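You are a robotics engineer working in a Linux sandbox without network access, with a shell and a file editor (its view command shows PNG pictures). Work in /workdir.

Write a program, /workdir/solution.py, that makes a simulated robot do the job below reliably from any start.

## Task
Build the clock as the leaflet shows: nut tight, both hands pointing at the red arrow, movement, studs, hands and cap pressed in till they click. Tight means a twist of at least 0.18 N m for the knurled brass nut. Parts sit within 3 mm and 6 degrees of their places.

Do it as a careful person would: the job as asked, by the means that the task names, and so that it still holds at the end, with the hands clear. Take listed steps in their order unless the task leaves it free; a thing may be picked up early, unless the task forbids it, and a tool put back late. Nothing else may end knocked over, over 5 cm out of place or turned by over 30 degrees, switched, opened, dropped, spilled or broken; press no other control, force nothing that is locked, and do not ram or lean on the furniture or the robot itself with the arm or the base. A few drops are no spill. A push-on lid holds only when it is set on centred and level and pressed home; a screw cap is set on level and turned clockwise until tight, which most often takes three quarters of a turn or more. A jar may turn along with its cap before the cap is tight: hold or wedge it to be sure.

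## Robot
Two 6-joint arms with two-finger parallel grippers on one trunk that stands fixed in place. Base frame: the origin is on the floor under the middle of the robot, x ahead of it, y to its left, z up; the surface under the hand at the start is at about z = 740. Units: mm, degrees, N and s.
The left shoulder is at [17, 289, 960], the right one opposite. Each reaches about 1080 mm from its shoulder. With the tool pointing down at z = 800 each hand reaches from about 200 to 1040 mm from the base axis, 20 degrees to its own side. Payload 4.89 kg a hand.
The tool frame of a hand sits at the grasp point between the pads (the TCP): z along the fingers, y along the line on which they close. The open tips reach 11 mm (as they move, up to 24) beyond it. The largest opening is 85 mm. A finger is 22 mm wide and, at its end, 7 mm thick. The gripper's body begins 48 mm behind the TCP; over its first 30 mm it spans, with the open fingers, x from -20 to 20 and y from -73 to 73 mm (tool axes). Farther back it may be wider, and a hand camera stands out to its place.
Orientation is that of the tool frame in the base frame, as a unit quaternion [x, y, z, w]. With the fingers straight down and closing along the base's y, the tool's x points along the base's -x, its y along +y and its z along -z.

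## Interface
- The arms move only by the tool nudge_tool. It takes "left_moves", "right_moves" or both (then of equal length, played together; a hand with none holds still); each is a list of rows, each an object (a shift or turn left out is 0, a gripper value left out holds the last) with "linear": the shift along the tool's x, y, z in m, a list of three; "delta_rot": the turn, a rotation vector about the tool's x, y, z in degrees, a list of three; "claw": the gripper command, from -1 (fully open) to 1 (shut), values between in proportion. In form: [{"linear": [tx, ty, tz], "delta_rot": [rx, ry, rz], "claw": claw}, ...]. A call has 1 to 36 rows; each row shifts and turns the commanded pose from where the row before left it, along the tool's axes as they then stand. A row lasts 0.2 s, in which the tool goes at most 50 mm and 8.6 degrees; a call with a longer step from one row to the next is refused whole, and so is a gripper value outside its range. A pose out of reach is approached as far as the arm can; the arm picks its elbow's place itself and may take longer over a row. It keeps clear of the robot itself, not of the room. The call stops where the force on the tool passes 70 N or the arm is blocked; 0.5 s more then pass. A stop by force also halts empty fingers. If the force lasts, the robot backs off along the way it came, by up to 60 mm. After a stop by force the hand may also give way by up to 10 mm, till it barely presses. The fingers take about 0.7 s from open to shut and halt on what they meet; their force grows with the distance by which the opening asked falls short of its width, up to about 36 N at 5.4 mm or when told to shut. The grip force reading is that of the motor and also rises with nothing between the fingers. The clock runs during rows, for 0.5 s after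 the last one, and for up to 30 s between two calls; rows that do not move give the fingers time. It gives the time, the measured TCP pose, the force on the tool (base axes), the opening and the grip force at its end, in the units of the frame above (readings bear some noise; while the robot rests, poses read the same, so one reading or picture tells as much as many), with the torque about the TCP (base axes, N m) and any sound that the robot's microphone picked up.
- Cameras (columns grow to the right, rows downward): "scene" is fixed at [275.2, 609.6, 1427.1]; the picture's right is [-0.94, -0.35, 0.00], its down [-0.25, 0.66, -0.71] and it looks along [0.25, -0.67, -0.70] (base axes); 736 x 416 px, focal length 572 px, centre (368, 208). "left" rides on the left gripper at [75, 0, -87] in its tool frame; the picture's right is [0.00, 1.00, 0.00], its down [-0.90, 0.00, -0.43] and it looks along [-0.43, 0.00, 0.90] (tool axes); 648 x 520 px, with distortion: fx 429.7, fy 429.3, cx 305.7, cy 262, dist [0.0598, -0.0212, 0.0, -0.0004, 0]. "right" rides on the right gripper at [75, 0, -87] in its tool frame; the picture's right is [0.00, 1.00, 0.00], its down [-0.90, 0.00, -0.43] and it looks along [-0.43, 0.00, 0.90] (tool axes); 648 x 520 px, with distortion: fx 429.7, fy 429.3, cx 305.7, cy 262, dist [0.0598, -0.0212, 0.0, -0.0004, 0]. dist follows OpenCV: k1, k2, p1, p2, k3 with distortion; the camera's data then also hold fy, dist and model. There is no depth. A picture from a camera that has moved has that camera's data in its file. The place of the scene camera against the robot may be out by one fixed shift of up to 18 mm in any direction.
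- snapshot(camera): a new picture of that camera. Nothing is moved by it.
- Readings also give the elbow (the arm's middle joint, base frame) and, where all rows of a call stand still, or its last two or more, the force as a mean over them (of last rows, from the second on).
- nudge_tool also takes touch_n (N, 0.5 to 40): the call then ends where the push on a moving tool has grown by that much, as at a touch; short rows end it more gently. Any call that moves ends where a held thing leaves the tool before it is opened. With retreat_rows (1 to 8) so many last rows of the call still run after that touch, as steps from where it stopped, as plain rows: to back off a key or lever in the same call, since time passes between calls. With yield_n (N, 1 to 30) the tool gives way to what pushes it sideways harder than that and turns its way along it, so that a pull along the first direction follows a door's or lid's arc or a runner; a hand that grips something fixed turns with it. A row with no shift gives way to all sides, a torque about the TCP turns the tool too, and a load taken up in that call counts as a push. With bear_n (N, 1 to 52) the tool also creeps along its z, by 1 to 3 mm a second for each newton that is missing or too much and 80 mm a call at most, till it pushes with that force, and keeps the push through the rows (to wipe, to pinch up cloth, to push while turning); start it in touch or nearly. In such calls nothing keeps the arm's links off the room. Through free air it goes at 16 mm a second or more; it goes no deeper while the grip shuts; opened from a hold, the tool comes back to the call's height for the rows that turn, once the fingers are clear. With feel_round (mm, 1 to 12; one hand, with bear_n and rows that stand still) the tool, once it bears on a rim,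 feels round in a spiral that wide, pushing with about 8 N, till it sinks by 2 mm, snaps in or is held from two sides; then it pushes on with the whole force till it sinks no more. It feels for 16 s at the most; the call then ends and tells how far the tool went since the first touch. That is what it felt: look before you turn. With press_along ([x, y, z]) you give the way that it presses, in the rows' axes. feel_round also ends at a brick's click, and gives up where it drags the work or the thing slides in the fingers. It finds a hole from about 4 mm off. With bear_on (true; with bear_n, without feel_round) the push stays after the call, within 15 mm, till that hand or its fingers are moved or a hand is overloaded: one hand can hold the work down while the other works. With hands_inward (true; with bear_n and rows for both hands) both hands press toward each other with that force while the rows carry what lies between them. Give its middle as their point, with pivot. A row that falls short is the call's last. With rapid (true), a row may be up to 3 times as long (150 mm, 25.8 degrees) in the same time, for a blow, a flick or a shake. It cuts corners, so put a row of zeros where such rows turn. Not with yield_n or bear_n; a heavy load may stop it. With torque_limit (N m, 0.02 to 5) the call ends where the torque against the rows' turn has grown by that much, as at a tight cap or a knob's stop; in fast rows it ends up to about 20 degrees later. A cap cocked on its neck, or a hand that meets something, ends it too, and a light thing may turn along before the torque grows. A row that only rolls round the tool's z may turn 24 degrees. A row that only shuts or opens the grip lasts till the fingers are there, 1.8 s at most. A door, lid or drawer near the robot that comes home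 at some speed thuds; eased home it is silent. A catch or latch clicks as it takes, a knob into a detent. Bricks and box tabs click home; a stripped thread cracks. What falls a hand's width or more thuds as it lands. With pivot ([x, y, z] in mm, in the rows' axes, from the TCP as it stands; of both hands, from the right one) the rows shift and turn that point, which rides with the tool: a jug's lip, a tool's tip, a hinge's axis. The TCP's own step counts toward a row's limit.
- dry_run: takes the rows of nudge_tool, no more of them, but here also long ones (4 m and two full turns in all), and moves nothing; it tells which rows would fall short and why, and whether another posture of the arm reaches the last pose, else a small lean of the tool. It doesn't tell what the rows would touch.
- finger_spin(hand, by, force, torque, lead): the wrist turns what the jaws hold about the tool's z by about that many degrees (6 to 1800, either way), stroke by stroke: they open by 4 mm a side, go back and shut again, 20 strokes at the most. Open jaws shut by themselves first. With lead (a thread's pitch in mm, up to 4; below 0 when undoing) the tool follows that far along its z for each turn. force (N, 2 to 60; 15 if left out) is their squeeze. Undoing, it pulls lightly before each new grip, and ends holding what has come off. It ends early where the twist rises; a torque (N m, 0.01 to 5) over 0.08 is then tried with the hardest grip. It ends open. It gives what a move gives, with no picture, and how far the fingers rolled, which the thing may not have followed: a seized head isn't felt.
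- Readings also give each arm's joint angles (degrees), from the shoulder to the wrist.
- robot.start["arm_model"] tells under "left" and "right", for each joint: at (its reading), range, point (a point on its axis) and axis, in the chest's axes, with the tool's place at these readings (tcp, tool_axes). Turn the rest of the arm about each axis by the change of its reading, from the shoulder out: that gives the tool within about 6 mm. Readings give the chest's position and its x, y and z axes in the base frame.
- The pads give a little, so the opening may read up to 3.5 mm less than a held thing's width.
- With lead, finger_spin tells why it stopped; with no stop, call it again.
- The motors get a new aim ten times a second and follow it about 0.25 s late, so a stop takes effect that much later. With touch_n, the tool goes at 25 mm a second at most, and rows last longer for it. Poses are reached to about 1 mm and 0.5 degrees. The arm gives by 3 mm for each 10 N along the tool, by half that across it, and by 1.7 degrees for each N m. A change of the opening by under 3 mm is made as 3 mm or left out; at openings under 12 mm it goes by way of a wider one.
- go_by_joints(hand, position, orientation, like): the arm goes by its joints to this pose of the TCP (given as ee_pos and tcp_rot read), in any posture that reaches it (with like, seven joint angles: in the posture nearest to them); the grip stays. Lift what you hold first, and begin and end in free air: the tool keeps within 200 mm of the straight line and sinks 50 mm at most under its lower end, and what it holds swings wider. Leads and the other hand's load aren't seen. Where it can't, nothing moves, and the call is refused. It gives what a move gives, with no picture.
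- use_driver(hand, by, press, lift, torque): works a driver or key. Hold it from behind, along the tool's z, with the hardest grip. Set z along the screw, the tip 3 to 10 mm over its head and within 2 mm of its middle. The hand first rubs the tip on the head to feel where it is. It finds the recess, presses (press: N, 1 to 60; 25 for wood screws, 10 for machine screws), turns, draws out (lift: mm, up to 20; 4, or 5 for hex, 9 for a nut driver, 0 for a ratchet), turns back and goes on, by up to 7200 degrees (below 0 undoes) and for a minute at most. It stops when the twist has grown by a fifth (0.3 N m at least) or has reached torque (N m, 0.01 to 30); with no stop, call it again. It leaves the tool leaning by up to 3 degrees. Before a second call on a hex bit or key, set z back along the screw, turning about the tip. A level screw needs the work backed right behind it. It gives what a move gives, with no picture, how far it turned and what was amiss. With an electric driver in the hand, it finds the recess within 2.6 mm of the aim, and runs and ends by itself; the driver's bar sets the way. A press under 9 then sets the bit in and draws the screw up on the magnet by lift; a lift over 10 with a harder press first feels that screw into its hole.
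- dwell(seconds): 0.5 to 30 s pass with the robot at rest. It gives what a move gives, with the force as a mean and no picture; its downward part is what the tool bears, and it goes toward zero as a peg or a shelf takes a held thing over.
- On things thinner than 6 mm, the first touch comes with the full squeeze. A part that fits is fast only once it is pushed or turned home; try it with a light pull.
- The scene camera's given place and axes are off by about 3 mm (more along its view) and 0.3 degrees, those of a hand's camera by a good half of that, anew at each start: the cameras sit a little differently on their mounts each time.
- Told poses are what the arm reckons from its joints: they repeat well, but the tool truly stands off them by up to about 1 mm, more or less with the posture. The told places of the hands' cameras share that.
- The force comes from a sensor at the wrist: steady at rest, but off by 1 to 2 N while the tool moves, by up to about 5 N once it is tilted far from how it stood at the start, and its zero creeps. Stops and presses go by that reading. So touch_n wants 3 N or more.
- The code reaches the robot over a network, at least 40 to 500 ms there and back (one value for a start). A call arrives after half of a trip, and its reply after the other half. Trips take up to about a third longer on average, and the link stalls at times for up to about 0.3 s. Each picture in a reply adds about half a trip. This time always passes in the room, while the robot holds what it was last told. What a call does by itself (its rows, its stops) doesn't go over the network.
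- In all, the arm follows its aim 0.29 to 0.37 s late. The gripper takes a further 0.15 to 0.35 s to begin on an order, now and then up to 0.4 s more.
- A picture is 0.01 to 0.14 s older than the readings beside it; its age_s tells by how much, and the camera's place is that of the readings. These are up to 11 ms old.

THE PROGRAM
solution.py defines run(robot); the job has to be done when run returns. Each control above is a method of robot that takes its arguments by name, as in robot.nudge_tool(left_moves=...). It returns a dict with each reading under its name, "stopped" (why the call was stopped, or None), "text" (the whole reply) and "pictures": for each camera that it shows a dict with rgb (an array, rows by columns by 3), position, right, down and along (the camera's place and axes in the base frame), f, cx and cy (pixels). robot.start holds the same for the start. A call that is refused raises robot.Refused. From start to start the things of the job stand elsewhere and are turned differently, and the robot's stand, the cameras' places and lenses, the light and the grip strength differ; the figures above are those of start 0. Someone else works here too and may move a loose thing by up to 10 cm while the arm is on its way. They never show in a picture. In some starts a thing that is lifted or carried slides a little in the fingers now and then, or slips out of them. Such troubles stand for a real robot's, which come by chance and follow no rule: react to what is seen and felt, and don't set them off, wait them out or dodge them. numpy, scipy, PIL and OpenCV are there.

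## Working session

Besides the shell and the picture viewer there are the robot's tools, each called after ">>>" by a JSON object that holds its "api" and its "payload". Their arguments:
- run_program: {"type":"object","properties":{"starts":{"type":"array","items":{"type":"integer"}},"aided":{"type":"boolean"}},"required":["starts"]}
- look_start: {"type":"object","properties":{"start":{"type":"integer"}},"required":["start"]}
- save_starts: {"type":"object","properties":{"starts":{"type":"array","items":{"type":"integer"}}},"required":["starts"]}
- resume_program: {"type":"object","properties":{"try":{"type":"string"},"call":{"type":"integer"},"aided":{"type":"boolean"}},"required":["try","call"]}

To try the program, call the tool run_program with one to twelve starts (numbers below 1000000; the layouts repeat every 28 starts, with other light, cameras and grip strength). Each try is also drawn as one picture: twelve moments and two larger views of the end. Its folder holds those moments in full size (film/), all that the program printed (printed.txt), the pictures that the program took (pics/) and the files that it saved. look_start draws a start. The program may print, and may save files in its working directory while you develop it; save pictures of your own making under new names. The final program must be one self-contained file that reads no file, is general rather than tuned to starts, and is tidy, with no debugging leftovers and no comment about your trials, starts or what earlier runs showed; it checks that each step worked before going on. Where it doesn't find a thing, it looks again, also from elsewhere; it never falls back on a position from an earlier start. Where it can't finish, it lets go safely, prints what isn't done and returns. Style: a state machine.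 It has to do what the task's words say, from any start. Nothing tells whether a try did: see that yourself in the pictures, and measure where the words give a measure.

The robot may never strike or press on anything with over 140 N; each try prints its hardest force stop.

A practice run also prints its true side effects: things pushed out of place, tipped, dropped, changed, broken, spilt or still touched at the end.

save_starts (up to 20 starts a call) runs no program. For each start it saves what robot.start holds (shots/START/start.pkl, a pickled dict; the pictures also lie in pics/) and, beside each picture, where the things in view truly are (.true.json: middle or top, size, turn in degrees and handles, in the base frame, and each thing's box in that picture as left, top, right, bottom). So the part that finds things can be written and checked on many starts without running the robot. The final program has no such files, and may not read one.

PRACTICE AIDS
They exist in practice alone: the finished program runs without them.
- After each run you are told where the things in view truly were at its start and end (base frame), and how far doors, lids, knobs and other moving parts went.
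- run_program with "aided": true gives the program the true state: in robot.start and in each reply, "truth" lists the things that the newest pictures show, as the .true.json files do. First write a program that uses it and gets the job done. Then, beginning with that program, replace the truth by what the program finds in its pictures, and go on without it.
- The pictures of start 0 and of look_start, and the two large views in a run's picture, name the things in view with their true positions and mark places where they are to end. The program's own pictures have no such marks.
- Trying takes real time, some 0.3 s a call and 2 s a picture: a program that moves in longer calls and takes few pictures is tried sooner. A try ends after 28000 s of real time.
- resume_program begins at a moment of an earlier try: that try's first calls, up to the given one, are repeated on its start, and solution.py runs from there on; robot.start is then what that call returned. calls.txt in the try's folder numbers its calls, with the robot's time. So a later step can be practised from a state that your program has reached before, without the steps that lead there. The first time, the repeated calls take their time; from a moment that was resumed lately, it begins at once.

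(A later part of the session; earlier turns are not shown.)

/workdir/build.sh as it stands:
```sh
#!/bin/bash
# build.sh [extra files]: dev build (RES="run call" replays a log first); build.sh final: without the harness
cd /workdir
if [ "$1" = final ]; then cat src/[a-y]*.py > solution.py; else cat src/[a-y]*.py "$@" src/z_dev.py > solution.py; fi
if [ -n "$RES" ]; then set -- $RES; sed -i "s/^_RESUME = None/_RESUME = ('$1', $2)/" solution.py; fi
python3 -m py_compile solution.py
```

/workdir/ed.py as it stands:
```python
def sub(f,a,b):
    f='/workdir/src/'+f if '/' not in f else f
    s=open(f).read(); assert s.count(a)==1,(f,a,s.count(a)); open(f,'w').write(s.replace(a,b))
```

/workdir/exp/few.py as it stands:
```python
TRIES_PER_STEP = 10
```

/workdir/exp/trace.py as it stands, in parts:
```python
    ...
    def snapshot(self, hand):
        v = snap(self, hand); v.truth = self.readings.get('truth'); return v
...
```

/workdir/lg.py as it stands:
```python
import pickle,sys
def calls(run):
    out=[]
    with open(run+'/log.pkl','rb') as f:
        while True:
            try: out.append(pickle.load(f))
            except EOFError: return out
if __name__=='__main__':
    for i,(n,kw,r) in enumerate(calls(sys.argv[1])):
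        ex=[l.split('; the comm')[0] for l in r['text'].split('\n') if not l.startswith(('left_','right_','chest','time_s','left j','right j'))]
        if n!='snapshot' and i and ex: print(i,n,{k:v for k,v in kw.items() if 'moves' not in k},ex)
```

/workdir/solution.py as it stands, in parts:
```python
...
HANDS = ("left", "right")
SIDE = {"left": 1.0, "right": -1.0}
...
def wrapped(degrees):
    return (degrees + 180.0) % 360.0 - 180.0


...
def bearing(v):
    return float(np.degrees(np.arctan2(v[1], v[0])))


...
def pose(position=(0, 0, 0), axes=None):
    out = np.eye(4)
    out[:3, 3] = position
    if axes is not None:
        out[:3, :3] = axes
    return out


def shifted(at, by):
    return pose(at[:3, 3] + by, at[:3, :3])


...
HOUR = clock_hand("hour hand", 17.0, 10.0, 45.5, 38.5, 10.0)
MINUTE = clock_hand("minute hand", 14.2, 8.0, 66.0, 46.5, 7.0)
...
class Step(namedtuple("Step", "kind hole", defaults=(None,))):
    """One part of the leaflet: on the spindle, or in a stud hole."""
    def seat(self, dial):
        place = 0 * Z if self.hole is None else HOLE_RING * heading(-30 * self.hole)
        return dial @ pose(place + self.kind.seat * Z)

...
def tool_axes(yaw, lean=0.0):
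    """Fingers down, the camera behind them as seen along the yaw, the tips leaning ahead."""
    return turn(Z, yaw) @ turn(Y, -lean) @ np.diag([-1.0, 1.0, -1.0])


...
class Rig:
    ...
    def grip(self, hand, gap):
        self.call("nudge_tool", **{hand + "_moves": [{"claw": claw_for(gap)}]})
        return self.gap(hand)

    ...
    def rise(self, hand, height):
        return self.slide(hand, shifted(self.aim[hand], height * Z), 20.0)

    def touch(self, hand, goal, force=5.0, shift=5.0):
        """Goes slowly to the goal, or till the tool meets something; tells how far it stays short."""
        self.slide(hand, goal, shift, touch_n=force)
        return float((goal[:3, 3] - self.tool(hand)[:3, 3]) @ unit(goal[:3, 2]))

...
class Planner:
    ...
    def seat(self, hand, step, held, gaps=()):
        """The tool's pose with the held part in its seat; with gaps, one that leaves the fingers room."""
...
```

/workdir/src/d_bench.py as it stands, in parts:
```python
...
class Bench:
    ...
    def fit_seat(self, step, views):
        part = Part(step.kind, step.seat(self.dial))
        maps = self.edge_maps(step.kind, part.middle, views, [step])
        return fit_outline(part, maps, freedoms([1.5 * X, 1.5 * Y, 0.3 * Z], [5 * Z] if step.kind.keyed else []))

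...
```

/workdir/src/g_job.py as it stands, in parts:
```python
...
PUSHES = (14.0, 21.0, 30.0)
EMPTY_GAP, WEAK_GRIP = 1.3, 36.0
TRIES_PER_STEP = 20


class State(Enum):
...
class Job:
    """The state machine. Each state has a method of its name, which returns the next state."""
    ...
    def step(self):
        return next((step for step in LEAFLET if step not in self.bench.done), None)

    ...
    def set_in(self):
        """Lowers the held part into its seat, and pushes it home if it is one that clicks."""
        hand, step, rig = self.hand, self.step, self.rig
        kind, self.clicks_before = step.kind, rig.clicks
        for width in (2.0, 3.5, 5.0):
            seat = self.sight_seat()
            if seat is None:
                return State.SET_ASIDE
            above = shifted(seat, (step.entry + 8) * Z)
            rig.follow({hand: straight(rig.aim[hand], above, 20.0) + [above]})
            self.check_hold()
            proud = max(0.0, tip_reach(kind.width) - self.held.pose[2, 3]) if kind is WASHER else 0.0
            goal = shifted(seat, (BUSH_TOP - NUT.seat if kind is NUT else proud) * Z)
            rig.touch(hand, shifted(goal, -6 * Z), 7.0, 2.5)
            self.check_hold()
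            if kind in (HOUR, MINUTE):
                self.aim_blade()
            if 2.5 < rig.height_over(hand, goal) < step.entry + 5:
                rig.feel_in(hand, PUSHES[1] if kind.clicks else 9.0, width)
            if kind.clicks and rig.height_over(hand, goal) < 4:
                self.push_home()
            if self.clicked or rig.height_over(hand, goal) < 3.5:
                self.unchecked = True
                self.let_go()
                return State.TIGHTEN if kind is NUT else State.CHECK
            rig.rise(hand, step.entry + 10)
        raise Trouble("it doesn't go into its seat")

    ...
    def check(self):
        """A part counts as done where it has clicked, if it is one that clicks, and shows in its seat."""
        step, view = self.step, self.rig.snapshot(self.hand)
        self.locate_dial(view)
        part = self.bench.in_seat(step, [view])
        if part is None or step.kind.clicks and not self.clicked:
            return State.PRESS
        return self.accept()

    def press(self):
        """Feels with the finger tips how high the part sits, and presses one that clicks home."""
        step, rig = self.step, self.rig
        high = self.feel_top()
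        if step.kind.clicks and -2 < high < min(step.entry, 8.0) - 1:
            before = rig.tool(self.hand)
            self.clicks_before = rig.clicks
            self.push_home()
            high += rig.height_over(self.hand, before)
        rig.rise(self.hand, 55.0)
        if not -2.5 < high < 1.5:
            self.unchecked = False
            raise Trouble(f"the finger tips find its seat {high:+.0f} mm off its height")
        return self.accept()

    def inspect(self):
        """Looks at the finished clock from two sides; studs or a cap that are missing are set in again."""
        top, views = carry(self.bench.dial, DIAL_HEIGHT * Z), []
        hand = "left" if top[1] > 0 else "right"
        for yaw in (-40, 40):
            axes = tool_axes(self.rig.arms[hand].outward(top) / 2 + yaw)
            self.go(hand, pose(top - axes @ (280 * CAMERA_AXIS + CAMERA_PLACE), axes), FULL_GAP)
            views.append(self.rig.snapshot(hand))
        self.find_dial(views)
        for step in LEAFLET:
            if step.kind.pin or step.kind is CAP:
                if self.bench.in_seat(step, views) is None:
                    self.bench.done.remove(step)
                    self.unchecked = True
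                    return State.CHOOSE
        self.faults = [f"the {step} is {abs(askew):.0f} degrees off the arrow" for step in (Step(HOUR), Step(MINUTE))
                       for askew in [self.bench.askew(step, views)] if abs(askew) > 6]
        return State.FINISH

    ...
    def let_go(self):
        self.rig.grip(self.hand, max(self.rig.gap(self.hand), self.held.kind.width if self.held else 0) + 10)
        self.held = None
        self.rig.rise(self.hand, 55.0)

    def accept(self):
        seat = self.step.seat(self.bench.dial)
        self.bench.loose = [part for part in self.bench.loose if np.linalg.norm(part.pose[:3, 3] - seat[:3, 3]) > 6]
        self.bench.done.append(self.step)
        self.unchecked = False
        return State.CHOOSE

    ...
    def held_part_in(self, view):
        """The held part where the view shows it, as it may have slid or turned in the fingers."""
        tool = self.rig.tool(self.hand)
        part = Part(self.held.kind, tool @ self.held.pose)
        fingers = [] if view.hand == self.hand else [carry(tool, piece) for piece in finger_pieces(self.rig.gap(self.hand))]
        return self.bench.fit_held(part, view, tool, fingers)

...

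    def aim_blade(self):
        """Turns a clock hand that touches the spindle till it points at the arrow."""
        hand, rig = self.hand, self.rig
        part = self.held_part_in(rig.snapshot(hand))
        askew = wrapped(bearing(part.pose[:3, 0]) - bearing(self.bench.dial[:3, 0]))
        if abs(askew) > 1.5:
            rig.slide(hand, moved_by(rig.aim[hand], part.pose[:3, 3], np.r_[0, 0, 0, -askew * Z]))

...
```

```bash
cd /workdir && cat src/d_bench.py
```

```text
# ---------------------------------------------------------------- the table

RACK_HEIGHT, RACK_PITCH = 18.0, 42.0
RACK = block((-63, 63), (-42, 42), (0, RACK_HEIGHT))
RACK_HOLES = block((-RACK_PITCH, 0, RACK_PITCH), (-RACK_PITCH / 2, RACK_PITCH / 2), (RACK_HEIGHT,))
REST = [block((-42, 42), (-75, 75), (0, 12)),
        block((-32, -24), (-18, 70), (0, 16)), block((7, 15), (-18, 70), (0, 18))]
REST_PLACES = {HOUR: (-28.0, 50.5, 16.0), MINUTE: (-27.7, 5.7, 16.0), WASHER: (0.0, -52.0, 17.0)}
LEAFLET_SLOPE, LEAFLET_HEIGHT = 57.0, 260.0
GOOD_FIT = 0.5
LOOKALIKES = {MOVEMENT: (MOVEMENT, COVER), NUT: (NUT, COVER, MOVEMENT), WASHER: (WASHER, HOUR, MINUTE),
              HOUR: (HOUR, MOVEMENT), MINUTE: (MINUTE, HOUR, MOVEMENT)}


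def rack_marks(views):
    """Places that may be holes of a rack, each with a weight: empty holes tell more than studs."""
    level = TABLE + RACK_HEIGHT
    marks = [(place, 1.0) for view in views for place, area in view.blobs("hole", level - 0.5) if 20 < area < 100]
    return marks + [(view.on_level(pixel, level + HEAD / 2), 0.1)
                    for view in views for kind in (TEAL, ORANGE) for pixel in view.spots(kind)]


def match_rack(rack, marks):
    """The rack laid on the marks that lie at its holes, and how many of its holes have one."""
    places, weights = np.array([place[:2] for place, _ in marks]), np.array([weight for _, weight in marks])
    distances = np.linalg.norm(carry(rack, RACK_HOLES)[:, None, :2] - places, axis=2)
    holes, chosen = np.nonzero(distances < 4.5)
    if len(set(holes)) < 3:
        return rack, 0
    return laid_on(RACK_HOLES[holes], places[chosen], weights[chosen]), len(set(holes))


def find_racks(views, dial):
    marks = [mark for mark in rack_marks(views) if level_distance(mark[0], dial[:3, 3]) > DIAL_RADIUS]
    places = []
    for place, _ in marks:
        if all(level_distance(place, other) > 4 for other in places):
            places.append(place)
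    fits = [match_rack(laid_on(RACK_HOLES[[k, k + 1]], (a, b), np.ones(2)), marks)
            for a, b in itertools.combinations(places, 2) if abs(level_distance(a, b) - RACK_PITCH) < 3.5
            for k in (0, 2, 4)]
    racks = []
    for rack, count in sorted(fits, key=lambda fit: -fit[1]):
        if count >= 5 and all(level_distance(rack[:3, 3], other[:3, 3]) > 80 for other in racks):
            racks.append(match_rack(rack, marks)[0])
    return racks


def find_leaflets(views, dial):
    """Wedges that stand for the pale boards behind the dial, which lean away from their feet."""
    corner, size, step = np.array([dial[0, 3] + DIAL_RADIUS + 25, -600.0, TABLE]), (130, 400), 3.0
    (pale, seen), (wood, _) = (coverage(views, colour, corner, size, step) for colour in ("pale", "wood"))
    board = (pale > 0.5 * seen + 0.1) & (cv2.blur(np.float32(wood > 0.5 * seen + 0.1), (25, 1), anchor=(0, 0)) < 0.25)
    rows = np.flatnonzero(board.any(1) & ~board[:, 0])
    fronts, wedges = board.argmax(1), []
    while len(rows) > 20:
        lines = [(slope, fronts[row] - slope * row) for row in rows[::3] for slope in np.linspace(-0.3, 0.3, 21)]
        on_line = max((rows[np.abs(np.polyval(line, rows) - fronts[rows]) < 1.6] for line in lines), key=len)
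        on_line = max(np.split(on_line, np.flatnonzero(np.diff(on_line) > 25) + 1), key=len)
        if len(on_line) < 20:
            break
        ends = on_line[[0, -1]] + (-2, 2)
        foot = corner + step * np.column_stack([np.polyval(np.polyfit(on_line, fronts[on_line], 1), ends), ends, (0, 0)])
        back = foot + unit(np.cross(foot[1] - foot[0], Z)) * LEAFLET_HEIGHT / np.tan(np.radians(LEAFLET_SLOPE))
        wedges.append(Solid(np.vstack([foot, back, back + LEAFLET_HEIGHT * Z])))
        rows = rows[(rows < ends[0]) | (rows > ends[1])]
    return wedges


class Bench:
    """What is known to stand on the table."""

    def __init__(self):
        self.dial, self.rest = None, None
        self.racks, self.leaflets, self.overview = [], [], []
        self.loose, self.mirages, self.misses, self.done = [], [], [], []

    @property
    def filled(self):
        return [step.hole for step in self.done if step.hole is not None]

    def parts(self, without=()):
        built = [Part(step.kind, step.seat(self.dial)) for step in self.done if step not in without]
        return built + [part for part in self.loose if part not in without]

    def solids(self, without=()):
        boards = [carry(rack, RACK) for rack in self.racks] + ([] if self.dial is None else [carry(self.dial, DIAL)])
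        boards += [] if self.rest is None else [carry(self.rest, piece) for piece in REST]
        return ([Solid(board) for board in boards] + self.leaflets
                + [solid for part in self.parts(without) for solid in part.solids])

    def holes(self):
        return np.vstack([hole_places(self.dial)] + [carry(rack, RACK_HOLES) for rack in self.racks])

    def edge_maps(self, kind, point, views, without=()):
        solids = self.solids(without)
        alike = [piece for part in self.parts(without) if part.kind.colour == kind.colour for piece in part.pieces]
        alike += [carry(self.dial, ARROW)] if kind is CAP else []
        return [EdgeMap(view, kind, point, solids, alike) for view in views]

    def fit_spot(self, kind, view, pixel, views, without=()):
        """The part of this kind that shows at the pixel, as it rests on the table or on something else."""
        levels, solids = {TABLE, TABLE + REST_PLACES.get(kind, 0 * Z)[2]}, self.solids(without)
        for solid in solids:
            level = solid.high[2]
            broad = (solid.high - solid.low)[:2].max() > 35 and level < TABLE + 40
            if broad and solid.clearance(view.on_level(pixel, level + 6)[None] - 10 * Z, 9) < 9:
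                levels.add(round(level))
        maps = self.edge_maps(kind, view.on_level(pixel, TABLE + 12), views, without)
        fit = min((fit for level in levels for fit in resting_fits(kind, view, pixel, level, maps)),
                  key=lambda fit: fit.misfit + 0.08 * overlap(fit, solids))
        over_seat = view.on_level(pixel, TABLE + kind.seat + kind.middle)
        if not kind.pin and level_distance(over_seat, self.dial[:3, 3]) < 12:
            seated = next(resting_fits(kind, view, pixel, TABLE + kind.seat + 1, maps))
            if seated.misfit < fit.misfit + 0.08:
                return seated
        for hole in self.holes() if kind.pin else ():
            if level_distance(view.on_level(pixel, hole[2] + kind.middle), hole) < 6:
                sunk = fit_outline(Part(kind, pose(hole)), maps, freedoms([2 * X, 2 * Y, 0.3 * Z]))
                if sunk.misfit < max(0.3, fit.misfit + 0.1):
                    return sunk
        if fit.misfit > 0.2 and len(maps) > 1:
            askew = fit_outline(fit, maps, freedoms(4 * np.eye(3), 12 * np.eye(3)))
            if askew.misfit < fit.misfit - 0.1 and askew.points[:, 2].min() > TABLE - 2:
                return askew
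        return fit

    def find_parts(self, kind, views):
        """All that looks like a loose part of this kind, the likeliest first."""
        spots = [(view, pixel, view.on_level(pixel, TABLE + 12)) for view in views for pixel in view.spots(kind)]
        spots.sort(key=lambda spot: level_distance(spot[0].position, spot[2]))
        known, found, tried = [part for part in self.parts() if part.kind in LOOKALIKES.get(kind, (kind,))], [], []
        for view, pixel, place in spots:
            taken = self.leaflets + [solid for part in known + found for solid in part.solids]
            if (sum(level_distance(place, other) < 12 for other in tried) > 1 or not within_reach(place)
                    or any(solid.crossed(view.position, view.on_level(pixel, TABLE)[None])[0] for solid in taken)):
                continue
            tried.append(place)
            cross = place + kind.size * np.array([X, -X, Y, -Y])
            others = sorted((other for other in views if other.sees(cross).all()
                             and angle_between(other.position - place, view.position - place) > 12),
                            key=lambda other: np.linalg.norm(other.position - place))
            fit = self.fit_spot(kind, view, pixel, [view] + others[:1])
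            if fit.misfit < GOOD_FIT and self.has_room_for(fit, found):
                found.append(fit)
        return sorted(found, key=self.doubt)

    def doubt(self, part):
        """Grows for a part that fits badly, lies far off or off its rest, or wasn't there at a closer look."""
        mirages = sum(other.kind is part.kind and level_distance(other.middle, part.middle) < 12
                      for other in self.mirages)
        far_off = max(0.0, level_distance(part.middle, self.dial[:3, 3]) - 380) / 500
        return part.misfit + 0.2 * mirages + far_off + 0.15 * (part.kind in REST_PLACES and not at_rest_level(part))

    def was_missed(self, part):
        """True after every other grasp that failed on it, so that it isn't always tried in the same way."""
        return sum(level_distance(place, part.middle) < 10 for place in self.misses) % 2 == 1

    def has_room_for(self, part, others=()):
        return all(np.linalg.norm(part.middle - other.middle) > 9 for other in self.loose + list(others))

    def take_stock(self, views):
        """Finds the racks, the leaflet, the parts rest and the loose parts anew."""
        self.overview, self.loose = views, []
        self.racks, self.leaflets = find_racks(views, self.dial), find_leaflets(views, self.dial)
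        for kind in KINDS:
            needed = sum(step.kind is kind and step not in self.done for step in LEAFLET)
            self.loose += self.find_parts(kind, views)[:needed] if needed else []
        self.place_rest()

    def place_rest(self):
        """The parts rest is told by the hands and the washer that lie on it."""
        own, seen = [], []
        for part in self.loose:
            if part.kind in REST_PLACES and at_rest_level(part):
                for along in (0 * X, 40 * X) if part.kind.keyed else (0 * X,):
                    own.append(REST_PLACES[part.kind] + along)
                    seen.append(carry(part.pose, along))
        if len(own) > 1:
            rest = laid_on(own, seen, np.ones(len(own)))
            if np.abs(carry(rest, own) - seen)[:, :2].max() < 8:
                self.rest = rest

    def look_closer(self, part, views):
        """Fits a loose part anew in views that were taken of it, or forgets it where it has gone."""
        view = views[-1]
        spots = sorted(view.spots(part.kind), key=lambda pixel: np.linalg.norm(pixel - view.project(part.middle)))
        self.loose.remove(part)
        for pixel in spots[:2]:
            if level_distance(view.on_level(pixel, part.middle[2]), part.middle) < 30:
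                fit = self.fit_spot(part.kind, view, pixel, views)
                if fit.misfit < GOOD_FIT and self.has_room_for(fit):
                    self.loose.append(fit)
                    return fit
        self.mirages.append(part)
        return None

    def adjust(self, part, views):
        """Corrects a loose part's pose by a little, and tells how well it suits the last view."""
        maps = self.edge_maps(part.kind, part.middle, views, [part])
        turns = [6 * Z] if part.kind.keyed or 20 < part.tilt < 160 else []
        fit = fit_outline(part, maps, freedoms([3 * X, 3 * Y, (0.5 if len(maps) > 1 else 0.05) * Z], turns))
        fit.misfit = fit_outline(fit, maps[-1:], freedoms([0.01 * Z]), 1).misfit
        return fit

    def fit_held(self, part, view, tool, fingers):
        """Corrects a part in a gripper. It is a little off every way, or it has slid up or down the pads."""
        kind, closing = part.kind, tool[:3, 1]
        edges, = self.edge_maps(kind, part.middle, [view])
        edges.blur, edges.solids = 0.8, edges.solids + [Solid(piece) for piece in fingers]
        if kind is MOVEMENT:
            edges.merged |= view.paint(fingers, 3) > 0
        turns = [8 * part.axis] if kind.keyed else []
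        shifts = tool[:3, :3].T * [[1.0], [0.6], [1.5]]
        depth = unit(np.linalg.solve(shifts.T, part.middle - view.position))
        freedom = freedoms(shifts - np.outer(depth, depth @ shifts), turns)
        spins = (0, 90, 180, 270) if kind is MOVEMENT and not fingers else (0,)
        fits = {spin: fit_outline(Part(kind, part.pose @ pose(axes=turn(Z, spin))), [edges], freedom) for spin in spins}
        near = fits[min(spins, key=lambda spin: fits[spin].misfit + 0.05 * bool(spin))]
        down = unit(np.cross(closing, np.cross(closing, Z)))
        slid = min((fit_outline(Part(kind, shifted(part.pose, by * down)), [edges], freedoms([4 * down, 0.6 * closing], turns))
                    for by in (-5, 5, 12)), key=lambda fit: fit.misfit)
        far = np.linalg.norm(near.middle - part.middle) - 2.5
        fit = slid if slid.misfit < near.misfit + 0.08 * max(far, -1.0) else near
        return fit if fit.misfit < GOOD_FIT else part

    def fit_seat(self, step, views):
        part = Part(step.kind, step.seat(self.dial))
        maps = self.edge_maps(step.kind, part.middle, views, [step])
        return fit_outline(part, maps, freedoms([1.5 * X, 1.5 * Y, 0.3 * Z], [5 * Z] if step.kind.keyed else []))

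    def in_seat(self, step, views):
        """The step's part as the views show it in its seat, or None if they don't."""
        fit = self.fit_seat(step, views)
        return fit if fit.misfit < GOOD_FIT and level_distance(fit.pose[:3, 3], step.seat(self.dial)[:3, 3]) < 2 else None

    def askew(self, step, views):
        """By how much the step's part points beside the arrow."""
        return wrapped(bearing(self.fit_seat(step, views).pose[:3, 0]) - bearing(self.dial[:3, 0]))

    def refresh(self, part, views):
        """Corrects the racks and the parts that stand near a part."""
        marks = rack_marks(views)
        self.racks = [match_rack(rack, marks)[0] if marks else rack for rack in self.racks]
        for i, other in enumerate(self.loose):
            if other is not part and level_distance(other.middle, part.middle) < other.kind.size + 45:
                fit = self.adjust(other, views)
                self.loose[i] = fit if fit.misfit < GOOD_FIT else other
        self.place_rest()

    def on_dial(self, part):
        return level_distance(part.middle, self.dial[:3, 3]) < DIAL_RADIUS and part.middle[2] > TABLE + DIAL_HEIGHT

    def topmost(self, part):
        """The part itself, or the one that lies on it."""
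        return next((other for other in self.loose if other.middle[2] > part.middle[2] + 7
                     and level_distance(other.middle, part.middle) < part.kind.radius + 2), part)

    def is_bare(self, place, radius):
        """Whether the overview shows plain table all round the place."""
        points = place + np.array([r * radius * heading(a) for r in (0.3, 0.65, 1) for a in range(0, 360, 20)])
        wood = np.any([view.sees(points) & (view.sample(view.score("wood"), points) > 0)
                       for view in self.overview], axis=0)
        return wood.mean() > 0.93


def overlap(part, solids):
    """How deep the part's main piece lies in a solid, beyond what the fits may be out by."""
    corners = part.pieces[0]
    points = np.vstack([corners, (corners + np.roll(corners, len(corners) // 8, axis=0)) / 2])
    return max(0.0, -1.5 - min(solid.clearance(points, 0.0) for solid in solids)) if solids else 0.0


def at_rest_level(part):
    return abs(part.pose[2, 3] - TABLE - REST_PLACES[part.kind][2]) < 4


def within_reach(place):
    return 250 < place[0] < 1020 and abs(place[1]) < 560
```

```bash
cd /workdir && python3 - <<'E'
from ed import sub
sub('d_bench.py','''    def askew(self, step, views):
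        """By how much the step's part points beside the arrow."""
        return wrapped(bearing(self.fit_seat(step, views).pose[:3, 0]) - bearing(self.dial[:3, 0]))
''','''    def askew(self, part):
        """By how much the part points beside the arrow."""
        return wrapped(bearing(part.pose[:3, 0]) - bearing(self.dial[:3, 0]))
''')
sub('g_job.py','''        self.faults = [f"the {step} is {abs(askew):.0f} degrees off the arrow" for step in (Step(HOUR), Step(MINUTE))
                       for askew in [self.bench.askew(step, views)] if abs(askew) > 6]
''','''        for kind in (HOUR, MINUTE):
            askew = abs(self.bench.askew(self.bench.fit_seat(Step(kind), views)))
            if askew > 6:
                self.faults.append(f"the {kind.name} is {askew:.0f} degrees off the arrow")
''')
sub('g_job.py','''    def aim_blade(self):
        """Turns a clock hand that touches the spindle till it points at the arrow."""
        hand, rig = self.hand, self.rig
        part = self.held_part_in(rig.snapshot(hand))
        askew = wrapped(bearing(part.pose[:3, 0]) - bearing(self.bench.dial[:3, 0]))
''','''    def aim_blade(self, part):
        """Turns a clock hand that is held on the spindle till it points at the arrow."""
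        hand, rig, askew = self.hand, self.rig, self.bench.askew(part)
''')
sub('g_job.py','''                self.aim_blade()
''','''                self.aim_blade(self.held_part_in(rig.snapshot(hand)))
''')
sub('g_job.py','''        if part is None or step.kind.clicks and not self.clicked:
            return State.PRESS
        return self.accept()
''','''        if part is not None and (self.clicked or not step.kind.clicks):
            return self.accept()
        if part is not None and step.kind in (HOUR, MINUTE) and abs(self.bench.askew(part)) > 2.5:
            self.rig.touch(self.hand, shifted(self.rig.aim[self.hand], (2 - CLEAR_RISE) * Z))
            self.rig.grip(self.hand, 0.0)
            self.aim_blade(part)
            self.let_go()
        return State.PRESS
''')
sub('g_job.py','''        """A part counts as done where it has clicked, if it is one that clicks, and shows in its seat."""''',
'''        """A part is done if it has clicked, where it should, and shows in its seat. A loose blade is aimed again."""''')
sub('g_job.py','rig.rise(self.hand, 55.0)\n        if not','rig.rise(self.hand, CLEAR_RISE)\n        if not')
sub('g_job.py','self.rig.rise(self.hand, 55.0)','self.rig.rise(self.hand, CLEAR_RISE)')
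sub('g_job.py','EMPTY_GAP, WEAK_GRIP = 1.3, 36.0\n','EMPTY_GAP, WEAK_GRIP = 1.3, 36.0\nCLEAR_RISE = 55.0\n')
E
cat > exp/old33.py <<'E'

PARK = {hand: pose((400.0, SIDE[hand] * 560.0, 1020.0), tool_axes(0)) for hand in HANDS}
WRIST_ROOM = {"left": (-2600.0, 6000.0), "right": (-4000.0, 3300.0)}
_acc = Job.accept
def _accept(self):
    s = self.step; r = _acc(self)
    if s.kind is HOUR:
        v = self.rig.snapshot(self.hand); self.bench.done.pop(); self.bench.fit_seat(s, [v]); return State.DONE
    return r
Job.accept = _accept
E
RES="033_start83 493" ./build.sh exp/trace.py exp/few.py exp/old33.py; grep -n "^_RESUME" solution.py; sed -n 490,497p runs/033_start83/calls.txt | cut -c1-150
```

```text
2151:_RESUME = ('033_start83', 493)
490 967.3 s nudge_tool
491 968.6 s nudge_tool
492 970.0 s nudge_tool
493 970.1 s snapshot
494 972.2 s nudge_tool
495 972.3 s snapshot
496 973.7 s nudge_tool
497 975.8 s nudge_tool
```

>>> {"api": "resume_program", "payload": {"try": "033_start83", "call": 493, "aided": true}}

```text
start 83: the program ran to its end; ended at 1020 s after 13 calls; force stops 0; side effects: none; picture: runs/034_start83/film.png
truly, at the start (base frame, mm): marbled clock dial middle [816.0, -75.0, 748.0], turned 92.0 degrees; yellow centre cover middle [839.0, 243.0, 745.0], turned -139.0 degrees; steel washer middle [849.0, -321.0, 758.0], turned -88.0 degrees; small orange stud middle [650.0, 235.0, 748.0], turned 162.0 degrees; large teal stud middle [686.0, 168.0, 760.0], turned -84.0 degrees; small orange stud middle [644.0, -2.0, 748.0], turned 83.0 degrees; small orange stud middle [724.0, 214.0, 760.0], turned -84.0 degrees; small orange stud middle [728.0, 172.0, 760.0], turned -84.0 degrees; large teal stud middle [621.0, -45.0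, 750.0], turned 44.0 degrees; small orange stud middle [600.0, -210.0, 748.0], turned 97.0 degrees; small orange stud middle [645.0, -248.0, 748.0], turned 11.0 degrees; large teal stud middle [569.0, -333.0, 750.0], turned 163.0 degrees; large teal stud middle [741.0, -227.0, 760.0], turned -92.0 degrees; small orange stud middle [740.0, -269.0, 760.0], turned -92.0 degrees; small orange stud middle [700.0, -348.0, 750.0], turned 167.0 degrees; clock movement middle [856.0, 96.0, 758.0], turned 157.0 degrees
truly, at the end (base frame, mm): marbled clock dial middle [815.0, -73.0, 748.0], turned 93.0 degrees; yellow centre cover middle [815.0, -73.0, 762.0], turned -152.0 degrees; small orange stud middle [750.0, -115.0, 758.0], turned 37.0 degrees; large teal stud middle [892.0, -70.0, 758.0], turned 38.0 degrees; small orange stud middle [880.0, -32.0, 758.0], turned 58.0 degrees; small orange stud middle [850.0, -5.0, 758.0], turned -96.0 degrees; small orange stud middle [774.0, -9.0, 758.0], turned -82.0 degrees; large teal stud middle [811.0, 3.0, 758.0], turned 46.0 degrees; small orange stud middle [857.0, -138.0, 758.0], turned 91.0 degrees; small orange stud middle [884.0, -109.0, 758.0], turned 31.0 degrees; large teal stud middle [819.0, -150.0, 758.0], turned -180.0 degrees; large teal stud middle [738.0, -77.0, 758.0], turned -89.0 degrees; small orange stud middle [747.0, -38.0, 758.0], turned -74.0 degrees; small orange stud middle [780.0, -142.0, 758.0], turned 151.0 degrees; clock movement middle [815.0, -73.0, 773.0], turned 91.0 degrees; knurled brass nut middle [815.0, -73.0, 774.0], turned 40.0 degrees
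real time 181 s, cpu 129 s
```

```bash
cd /workdir && tail -14 runs/034_start83/notes.txt | cut -c1-200; python3 - <<'E'
from lg import calls
for i,(n,k,r) in enumerate(calls('runs/034_start83')):
    if i>=484:
        t=[(t['name'],t['yaw'],t['centre']) for t in r.get('truth') or [] if 'hour' in t['name'] or 'dial' in t['name']]
        if n=='snapshot': print(i,n,t)
E
```

```text
[489]    touch 21N 16.5 stop
[490]    touch 30N 25.5 stop
[492] CHECK hour hand t970
[493]    locate_dial True [815.3 -73.5 740.3] b-177.5
[493]    fit_seat hour hand m0.16 d1.3 turn 4.4
[494]    touch 5N -0.1 
[495]    grip right 16.9 29N
[498] PRESS hour hand t1008
[500]    locate_dial True [815.1 -73.4 740.1] b-177.5
[502]    touch 4N 5.2 stop
[502]    feel_top 1.16
[503]    touch 14N 15.1 stop
[504]    touch 21N 18.5 stop heard: snap
[506]    fit_seat hour hand m0.15 d1.0 turn 0.4
484 snapshot [('marbled clock dial', 93.0, [815.0, -73.0, 748.0])]
487 snapshot [('marbled clock dial', 93.0, [815.0, -73.0, 748.0])]
493 snapshot [('marbled clock dial', 93.0, [815.0, -73.0, 748.0])]
500 snapshot [('marbled clock dial', 93.0, [815.0, -73.0, 748.0])]
506 snapshot [('marbled clock dial', 93.0, [815.0, -73.0, 748.0])]
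```

```bash
cd /workdir && ./build.sh exp/trace.py && grep -n "^_RESUME" solution.py
```

```text
2140:_RESUME = None
```

>>> {"api": "run_program", "payload": {"starts": [126,132,133,135,118,122,124,129]}}

```text
start 126: the program ran to its end; ended at 1198 s after 531 calls; force stops 0; side effects: none; picture: runs/035_start126/film.png
truly, at the start (base frame, mm): marbled clock dial middle [705.0, 39.0, 748.0], turned -171.0 degrees; yellow centre cover middle [815.0, 272.0, 745.0], turned -115.0 degrees; steel washer middle [727.0, -260.0, 758.0], turned -99.0 degrees; small orange stud middle [592.0, 328.0, 748.0], turned -150.0 degrees; large teal stud middle [496.0, 191.0, 750.0], turned -105.0 degrees; small orange stud middle [499.0, 150.0, 748.0], turned 17.0 degrees; small orange stud middle [668.0, 268.0, 748.0], turned 1.0 degrees; small orange stud middle [633.0, 230.0, 760.0], turned -90.0 degrees; large teal stud middle [633.0, 188.0, 760.0], turned -90.0 degrees; small orange stud middle [602.0, -145.0, 760.0], turned -89.0 degrees; small orange stud middle [499.0, -191.0, 748.0], turned -164.0 degrees; large teal stud middle [493.0, -136.0, 750.0], turned -21.0 degrees; large teal stud middle [644.0, -144.0, 760.0], turned -89.0 degrees; small orange stud middle [644.0, -186.0, 760.0], turned -89.0 degrees; small orange stud middle [645.0, -228.0, 760.0], turned -89.0 degrees; clock movement middle [706.0, 211.0, 758.0], turned -155.0 degrees
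truly, at the end (base frame, mm): marbled clock dial middle [705.0, 38.0, 748.0], turned -171.0 degrees; yellow centre cover middle [704.0, 38.0, 762.0], turned -137.0 degrees; small orange stud middle [765.0, 87.0, 758.0], turned 61.0 degrees; large teal stud middle [693.0, 114.0, 758.0], turned -97.0 degrees; small orange stud middle [733.0, 110.0, 758.0], turned 96.0 degrees; small orange stud middle [753.0, -22.0, 758.0], turned 112.0 degrees; small orange stud middle [677.0, -34.0, 758.0], turned -97.0 degrees; large teal stud middle [717.0, -38.0, 758.0], turned -97.0 degrees; small orange stud middle [645.0, -10.0, 758.0], turned -35.0 degrees; small orange stud middle [777.0, 11.0, 758.0], turned 123.0 degrees; large teal stud middle [781.0, 50.0, 758.0], turned -12.0 degrees; large teal stud middle [629.0, 26.0, 758.0], turned -80.0 degrees; small orange stud middle [633.0, 66.0, 758.0], turned -80.0 degrees; small orange stud middle [657.0, 98.0, 758.0], turned -80.0 degrees; knurled brass nut middle [705.0, 38.0, 774.0], turned 103.0 degrees; short hour hand middle [708.0, 20.0, 782.0], turned -171.0 degrees
real time 1721 s, cpu 107 s

start 132: the program ran to its end; ended at 1165 s after 541 calls; force stops 0; side effects: none; picture: runs/035_start132/film.png
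truly, at the start (base frame, mm): marbled clock dial middle [794.0, 26.0, 748.0], turned 81.0 degrees; yellow centre cover middle [692.0, 359.0, 745.0], turned 111.0 degrees; steel washer middle [835.0, -233.0, 758.0], turned -99.0 degrees; small orange stud middle [653.0, 322.0, 748.0], turned -103.0 degrees; large teal stud middle [552.0, 267.0, 750.0], turned -87.0 degrees; small orange stud middle [640.0, 207.0, 748.0], turned -99.0 degrees; small orange stud middle [752.0, 312.0, 748.0], turned -85.0 degrees; small orange stud middle [732.0, 223.0, 760.0], turned -88.0 degrees; large teal stud middle [733.0, 181.0, 760.0], turned -88.0 degrees; small orange stud middle [618.0, -112.0, 748.0], turned -148.0 degrees; small orange stud middle [653.0, -155.0, 750.0], turned 12.0 degrees; large teal stud middle [615.0, -231.0, 750.0], turned -24.0 degrees; large teal stud middle [733.0, -128.0, 760.0], turned -90.0 degrees; small orange stud middle [733.0, -170.0, 760.0], turned -90.0 degrees; small orange stud middle [733.0, -212.0, 760.0], turned -90.0 degrees; clock movement middle [840.0, 215.0, 758.0], turned 134.0 degrees
truly, at the end (base frame, mm): marbled clock dial middle [793.0, 25.0, 748.0], turned 81.0 degrees; yellow centre cover middle [793.0, 25.0, 762.0], turned 86.0 degrees; small orange stud middle [745.0, -35.0, 758.0], turned 90.0 degrees; large teal stud middle [782.0, -51.0, 758.0], turned -88.0 degrees; small orange stud middle [722.0, -3.0, 758.0], turned 148.0 degrees; small orange stud middle [821.0, -47.0, 758.0], turned 90.0 degrees; small orange stud middle [765.0, 96.0, 758.0], turned -97.0 degrees; large teal stud middle [805.0, 101.0, 758.0], turned -81.0 degrees; small orange stud middle [865.0, 53.0, 758.0], turned -124.0 degrees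; small orange stud middle [853.0, -24.0, 758.0], turned -171.0 degrees; large teal stud middle [869.0, 13.0, 758.0], turned -123.0 degrees; large teal stud middle [717.0, 36.0, 758.0], turned -84.0 degrees; small orange stud middle [733.0, 73.0, 758.0], turned -84.0 degrees; small orange stud middle [842.0, 85.0, 758.0], turned 52.0 degrees; knurled brass nut middle [793.0, 25.0, 774.0], turned 1.0 degrees; short hour hand middle [775.0, 28.0, 782.0], turned 80.0 degrees
real time 1823 s, cpu 113 s

start 133: the program ran to its end; ended at 985 s after 541 calls; force stops 0; side effects: none; picture: runs/035_start133/film.png
truly, at the start (base frame, mm): marbled clock dial middle [722.0, 23.0, 748.0], turned -102.0 degrees; yellow centre cover middle [515.0, 97.0, 745.0], turned -20.0 degrees; steel washer middle [754.0, -235.0, 758.0], turned -93.0 degrees; small orange stud middle [530.0, 322.0, 748.0], turned -172.0 degrees; large teal stud middle [579.0, 220.0, 760.0], turned -91.0 degrees; small orange stud middle [524.0, 159.0, 748.0], turned -42.0 degrees; small orange stud middle [648.0, 309.0, 748.0], turned -6.0 degrees; small orange stud middle [621.0, 220.0, 760.0], turned -91.0 degrees; large teal stud middle [683.0, 183.0, 750.0], turned -118.0 degrees; small orange stud middle [507.0, -75.0, 748.0], turned -94.0 degrees; small orange stud middle [501.0, -153.0, 750.0], turned 145.0 degrees; large teal stud middle [530.0, -274.0, 750.0], turned 172.0 degrees; large teal stud middle [653.0, -162.0, 760.0], turned -93.0 degrees; small orange stud middle [650.0, -204.0, 760.0], turned -93.0 degrees; small orange stud middle [636.0, -291.0, 750.0], turned -51.0 degrees; clock movement middle [792.0, 233.0, 758.0], turned 25.0 degrees
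truly, at the end (base frame, mm): marbled clock dial middle [722.0, 22.0, 748.0], turned -102.0 degrees; yellow centre cover middle [722.0, 22.0, 762.0], turned -17.0 degrees; steel washer middle [721.0, 21.0, 769.0], turned -66.0 degrees; small orange stud middle [795.0, 45.0, 758.0], turned 15.0 degrees; large teal stud middle [705.0, -54.0, 758.0], turned -103.0 degrees; small orange stud middle [648.0, -2.0, 758.0], turned 147.0 degrees; small orange stud middle [698.0, 95.0, 758.0], turned 120.0 degrees; small orange stud middle [778.0, -30.0, 758.0], turned -58.0 degrees; large teal stud middle [738.0, 97.0, 758.0], turned 46.0 degrees; small orange stud middle [670.0, -35.0, 758.0], turned -105.0 degrees; small orange stud middle [665.0, 74.0, 758.0], turned -8.0 degrees; large teal stud middle [646.0, 38.0, 758.0], turned 172.0 degrees; large teal stud middle [797.0, 5.0, 758.0], turned -90.0 degrees; small orange stud middle [745.0, -52.0, 758.0], turned -91.0 degrees; small orange stud middle [774.0, 78.0, 758.0], turned 144.0 degrees; knurled brass nut middle [722.0, 22.0, 774.0], turned 167.0 degrees
real time 1561 s, cpu 112 s

start 135: the program ran to its end; ended at 1241 s after 562 calls; force stops 0; side effects: none; picture: runs/035_start135/film.png
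truly, at the start (base frame, mm): marbled clock dial middle [471.0, 45.0, 748.0], turned -6.0 degrees; yellow centre cover middle [708.0, 292.0, 745.0], turned -177.0 degrees; steel washer middle [741.0, -205.0, 758.0], turned -88.0 degrees; small orange stud middle [530.0, 302.0, 748.0], turned -167.0 degrees; large teal stud middle [552.0, 250.0, 750.0], turned 104.0 degrees; small orange stud middle [506.0, 211.0, 748.0], turned -47.0 degrees; small orange stud middle [638.0, 333.0, 748.0], turned 95.0 degrees; small orange stud middle [673.0, 233.0, 748.0], turned -6.0 degrees; large teal stud middle [633.0, 188.0, 760.0], turned -90.0 degrees; small orange stud middle [514.0, -122.0, 748.0], turned -89.0 degrees; small orange stud middle [547.0, -153.0, 750.0], turned 56.0 degrees; large teal stud middle [462.0, -168.0, 750.0], turned 161.0 degrees; large teal stud middle [634.0, -137.0, 760.0], turned -90.0 degrees; small orange stud middle [634.0, -179.0, 760.0], turned -90.0 degrees; small orange stud middle [666.0, -225.0, 750.0], turned 127.0 degrees; clock movement middle [780.0, 47.0, 758.0], turned 64.0 degrees
truly, at the end (base frame, mm): marbled clock dial middle [468.0, 42.0, 748.0], turned -6.0 degrees; yellow centre cover middle [468.0, 41.0, 762.0], turned 147.0 degrees; small orange stud middle [423.0, -21.0, 758.0], turned -101.0 degrees; large teal stud middle [392.0, 49.0, 758.0], turned 138.0 degrees; small orange stud middle [538.0, 74.0, 758.0], turned 164.0 degrees; small orange stud middle [406.0, 87.0, 758.0], turned 117.0 degrees; small orange stud middle [437.0, 112.0, 758.0], turned 136.0 degrees; large teal stud middle [545.0, 34.0, 758.0], turned -96.0 degrees; small orange stud middle [531.0, -3.0, 758.0], turned -146.0 degrees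; small orange stud middle [500.0, -28.0, 758.0], turned 102.0 degrees; large teal stud middle [476.0, 118.0, 758.0], turned 171.0 degrees; large teal stud middle [461.0, -35.0, 758.0], turned -81.0 degrees; small orange stud middle [513.0, 104.0, 758.0], turned -96.0 degrees; small orange stud middle [398.0, 10.0, 758.0], turned -103.0 degrees; knurled brass nut middle [468.0, 42.0, 774.0], turned -93.0 degrees; short hour hand middle [470.0, 60.0, 782.0], turned -6.0 degrees
real time 1795 s, cpu 93 s

start 118: the program ran to its end; ended at 963 s after 527 calls; force stops 0; side effects: none; picture: runs/035_start118/film.png
truly, at the start (base frame, mm): marbled clock dial middle [777.0, 18.0, 748.0], turned 171.0 degrees; yellow centre cover middle [476.0, 244.0, 745.0], turned -22.0 degrees; steel washer middle [804.0, -271.0, 758.0], turned -113.0 degrees; small orange stud middle [661.0, 250.0, 760.0], turned -83.0 degrees; large teal stud middle [510.0, 76.0, 750.0], turned 76.0 degrees; small orange stud middle [671.0, 166.0, 760.0], turned -83.0 degrees; small orange stud middle [702.0, 255.0, 760.0], turned -83.0 degrees; small orange stud middle [743.0, 220.0, 748.0], turned -39.0 degrees; large teal stud middle [713.0, 172.0, 760.0], turned -83.0 degrees; small orange stud middle [604.0, -116.0, 748.0], turned -156.0 degrees; small orange stud middle [641.0, -170.0, 760.0], turned -90.0 degrees; large teal stud middle [462.0, -225.0, 750.0], turned 24.0 degrees; large teal stud middle [683.0, -128.0, 760.0], turned -90.0 degrees; small orange stud middle [683.0, -170.0, 760.0], turned -90.0 degrees; small orange stud middle [710.0, -264.0, 748.0], turned 3.0 degrees; clock movement middle [827.0, 205.0, 758.0], turned 60.0 degrees
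truly, at the end (base frame, mm): marbled clock dial middle [775.0, 18.0, 748.0], turned 172.0 degrees; yellow centre cover middle [775.0, 19.0, 762.0], turned -31.0 degrees; steel washer middle [775.0, 18.0, 769.0], turned -96.0 degrees; small orange stud middle [822.0, 79.0, 758.0], turned -89.0 degrees; large teal stud middle [786.0, 95.0, 758.0], turned 83.0 degrees; small orange stud middle [728.0, -43.0, 758.0], turned -90.0 degrees; small orange stud middle [746.0, 90.0, 758.0], turned -105.0 degrees; small orange stud middle [804.0, -53.0, 758.0], turned 86.0 degrees; large teal stud middle [765.0, -58.0, 758.0], turned -90.0 degrees; small orange stud middle [836.0, -29.0, 758.0], turned -67.0 degrees; small orange stud middle [714.0, 65.0, 758.0], turned -83.0 degrees; large teal stud middle [852.0, 8.0, 758.0], turned 31.0 degrees; large teal stud middle [699.0, 29.0, 758.0], turned -82.0 degrees; small orange stud middle [704.0, -11.0, 758.0], turned -37.0 degrees; small orange stud middle [846.0, 47.0, 758.0], turned -143.0 degrees; knurled brass nut middle [775.0, 18.0, 774.0], turned -170.0 degrees
real time 1605 s, cpu 106 s

start 122: the program ran to its end; ended at 1177 s after 626 calls; force stops 0; side effects: none; picture: runs/035_start122/film.png
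truly, at the start (base frame, mm): marbled clock dial middle [605.0, 32.0, 748.0], turned -92.0 degrees; yellow centre cover middle [755.0, 88.0, 745.0], turned 177.0 degrees; steel washer middle [722.0, -244.0, 758.0], turned -100.0 degrees; small orange stud middle [487.0, 323.0, 748.0], turned -130.0 degrees; large teal stud middle [398.0, 175.0, 750.0], turned 134.0 degrees; small orange stud middle [455.0, 190.0, 748.0], turned -43.0 degrees; small orange stud middle [629.0, 294.0, 748.0], turned -50.0 degrees; small orange stud middle [583.0, 230.0, 760.0], turned -90.0 degrees; large teal stud middle [583.0, 188.0, 760.0], turned -90.0 degrees; small orange stud middle [492.0, -99.0, 748.0], turned 102.0 degrees; small orange stud middle [485.0, -142.0, 750.0], turned 153.0 degrees; large teal stud middle [453.0, -104.0, 750.0], turned -37.0 degrees; large teal stud middle [583.0, -93.0, 750.0], turned 6.0 degrees; small orange stud middle [613.0, -180.0, 748.0], turned -165.0 degrees; small orange stud middle [613.0, -261.0, 748.0], turned -14.0 degrees; clock movement middle [679.0, 178.0, 758.0], turned 139.0 degrees
truly, at the end (base frame, mm): marbled clock dial middle [603.0, 29.0, 748.0], turned -92.0 degrees; yellow centre cover middle [602.0, 29.0, 762.0], turned 173.0 degrees; small orange stud middle [538.0, 70.0, 758.0], turned 112.0 degrees; large teal stud middle [606.0, 106.0, 758.0], turned 132.0 degrees; small orange stud middle [535.0, -7.0, 758.0], turned 60.0 degrees; small orange stud middle [644.0, 94.0, 758.0], turned 90.0 degrees; small orange stud middle [668.0, -12.0, 758.0], turned -146.0 degrees; large teal stud middle [600.0, -48.0, 758.0], turned -93.0 degrees; small orange stud middle [639.0, -39.0, 758.0], turned 102.0 degrees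; small orange stud middle [562.0, -36.0, 758.0], turned -6.0 degrees; large teal stud middle [526.0, 32.0, 758.0], turned -39.0 degrees; large teal stud middle [680.0, 26.0, 758.0], turned -11.0 degrees; small orange stud middle [671.0, 65.0, 758.0], turned 72.0 degrees; small orange stud middle [567.0, 97.0, 758.0], turned -141.0 degrees; knurled brass nut middle [603.0, 29.0, 774.0], turned -53.0 degrees; short hour hand middle [622.0, 29.0, 782.0], turned -91.0 degrees
real time 1788 s, cpu 122 s

start 124: the program ran to its end; ended at 1132 s after 528 calls; force stops 0; side effects: none; picture: runs/035_start124/film.png
truly, at the start (base frame, mm): marbled clock dial middle [660.0, -23.0, 748.0], turned -88.0 degrees; yellow centre cover middle [706.0, 233.0, 745.0], turned -9.0 degrees; steel washer middle [713.0, -314.0, 758.0], turned -95.0 degrees; small orange stud middle [486.0, 239.0, 748.0], turned 70.0 degrees; large teal stud middle [541.0, 180.0, 760.0], turned -90.0 degrees; small orange stud middle [473.0, 137.0, 748.0], turned -63.0 degrees; small orange stud middle [635.0, 239.0, 748.0], turned 150.0 degrees; small orange stud middle [641.0, 195.0, 748.0], turned 56.0 degrees; large teal stud middle [583.0, 138.0, 760.0], turned -90.0 degrees; small orange stud middle [484.0, -197.0, 748.0], turned -51.0 degrees; small orange stud middle [546.0, -228.0, 760.0], turned -97.0 degrees; large teal stud middle [456.0, -331.0, 750.0], turned -127.0 degrees; large teal stud middle [592.0, -191.0, 760.0], turned -97.0 degrees; small orange stud middle [588.0, -233.0, 760.0], turned -97.0 degrees; small orange stud middle [597.0, -316.0, 748.0], turned -32.0 degrees; clock movement middle [670.0, 124.0, 758.0], turned -132.0 degrees
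truly, at the end (base frame, mm): marbled clock dial middle [659.0, -23.0, 748.0], turned -88.0 degrees; yellow centre cover middle [658.0, -23.0, 762.0], turned -22.0 degrees; small orange stud middle [724.0, 18.0, 758.0], turned 51.0 degrees; large teal stud middle [582.0, -25.0, 758.0], turned -88.0 degrees; small orange stud middle [591.0, 14.0, 758.0], turned 105.0 degrees; small orange stud middle [618.0, 43.0, 758.0], turned 117.0 degrees; small orange stud middle [622.0, -90.0, 758.0], turned 113.0 degrees; large teal stud middle [736.0, -20.0, 758.0], turned -88.0 degrees; small orange stud middle [593.0, -63.0, 758.0], turned -137.0 degrees; small orange stud middle [699.0, -88.0, 758.0], turned -95.0 degrees; large teal stud middle [657.0, 54.0, 758.0], turned -95.0 degrees; large teal stud middle [661.0, -99.0, 758.0], turned -95.0 degrees; small orange stud middle [727.0, -59.0, 758.0], turned -81.0 degrees; small orange stud middle [695.0, 45.0, 758.0], turned -39.0 degrees; knurled brass nut middle [659.0, -23.0, 774.0], turned 1.0 degrees; short hour hand middle [678.0, -22.0, 782.0], turned -88.0 degrees
real time 1815 s, cpu 107 s

start 129: the program ran to its end; ended at 1187 s after 581 calls; force stops 0; side effects: none; picture: runs/035_start129/film.png
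truly, at the start (base frame, mm): marbled clock dial middle [765.0, -34.0, 748.0], turned -177.0 degrees; yellow centre cover middle [542.0, 20.0, 745.0], turned 84.0 degrees; steel washer middle [827.0, -311.0, 758.0], turned -73.0 degrees; small orange stud middle [634.0, 231.0, 760.0], turned -91.0 degrees; large teal stud middle [475.0, 123.0, 750.0], turned -136.0 degrees; small orange stud middle [606.0, 115.0, 748.0], turned 150.0 degrees; small orange stud middle [676.0, 231.0, 760.0], turned -91.0 degrees; small orange stud middle [710.0, 210.0, 748.0], turned 41.0 degrees; large teal stud middle [675.0, 147.0, 760.0], turned -91.0 degrees; small orange stud middle [490.0, -64.0, 748.0], turned -65.0 degrees; small orange stud middle [570.0, -247.0, 748.0], turned 65.0 degrees; large teal stud middle [647.0, -184.0, 750.0], turned -58.0 degrees; large teal stud middle [565.0, -72.0, 760.0], turned -87.0 degrees; small orange stud middle [602.0, -117.0, 748.0], turned -99.0 degrees; small orange stud middle [569.0, -156.0, 760.0], turned -87.0 degrees; clock movement middle [741.0, 123.0, 758.0], turned 72.0 degrees
truly, at the end (base frame, mm): marbled clock dial middle [766.0, -34.0, 748.0], turned -178.0 degrees; yellow centre cover middle [767.0, -34.0, 762.0], turned 86.0 degrees; small orange stud middle [698.0, 2.0, 758.0], turned -134.0 degrees; large teal stud middle [843.0, -31.0, 758.0], turned -133.0 degrees; small orange stud middle [831.0, 7.0, 758.0], turned 62.0 degrees; small orange stud middle [701.0, -75.0, 758.0], turned -104.0 degrees; small orange stud middle [835.0, -70.0, 758.0], turned 130.0 degrees; large teal stud middle [763.0, 43.0, 758.0], turned -104.0 degrees; small orange stud middle [808.0, -99.0, 758.0], turned -98.0 degrees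; small orange stud middle [802.0, 34.0, 758.0], turned -97.0 degrees; large teal stud middle [770.0, -111.0, 758.0], turned -56.0 degrees; large teal stud middle [689.0, -37.0, 758.0], turned -85.0 degrees; small orange stud middle [725.0, 31.0, 758.0], turned -101.0 degrees; small orange stud middle [731.0, -102.0, 758.0], turned -84.0 degrees; clock movement middle [766.0, -34.0, 773.0], turned -177.0 degrees; knurled brass nut middle [766.0, -34.0, 774.0], turned 127.0 degrees
real time 1877 s, cpu 110 s
```

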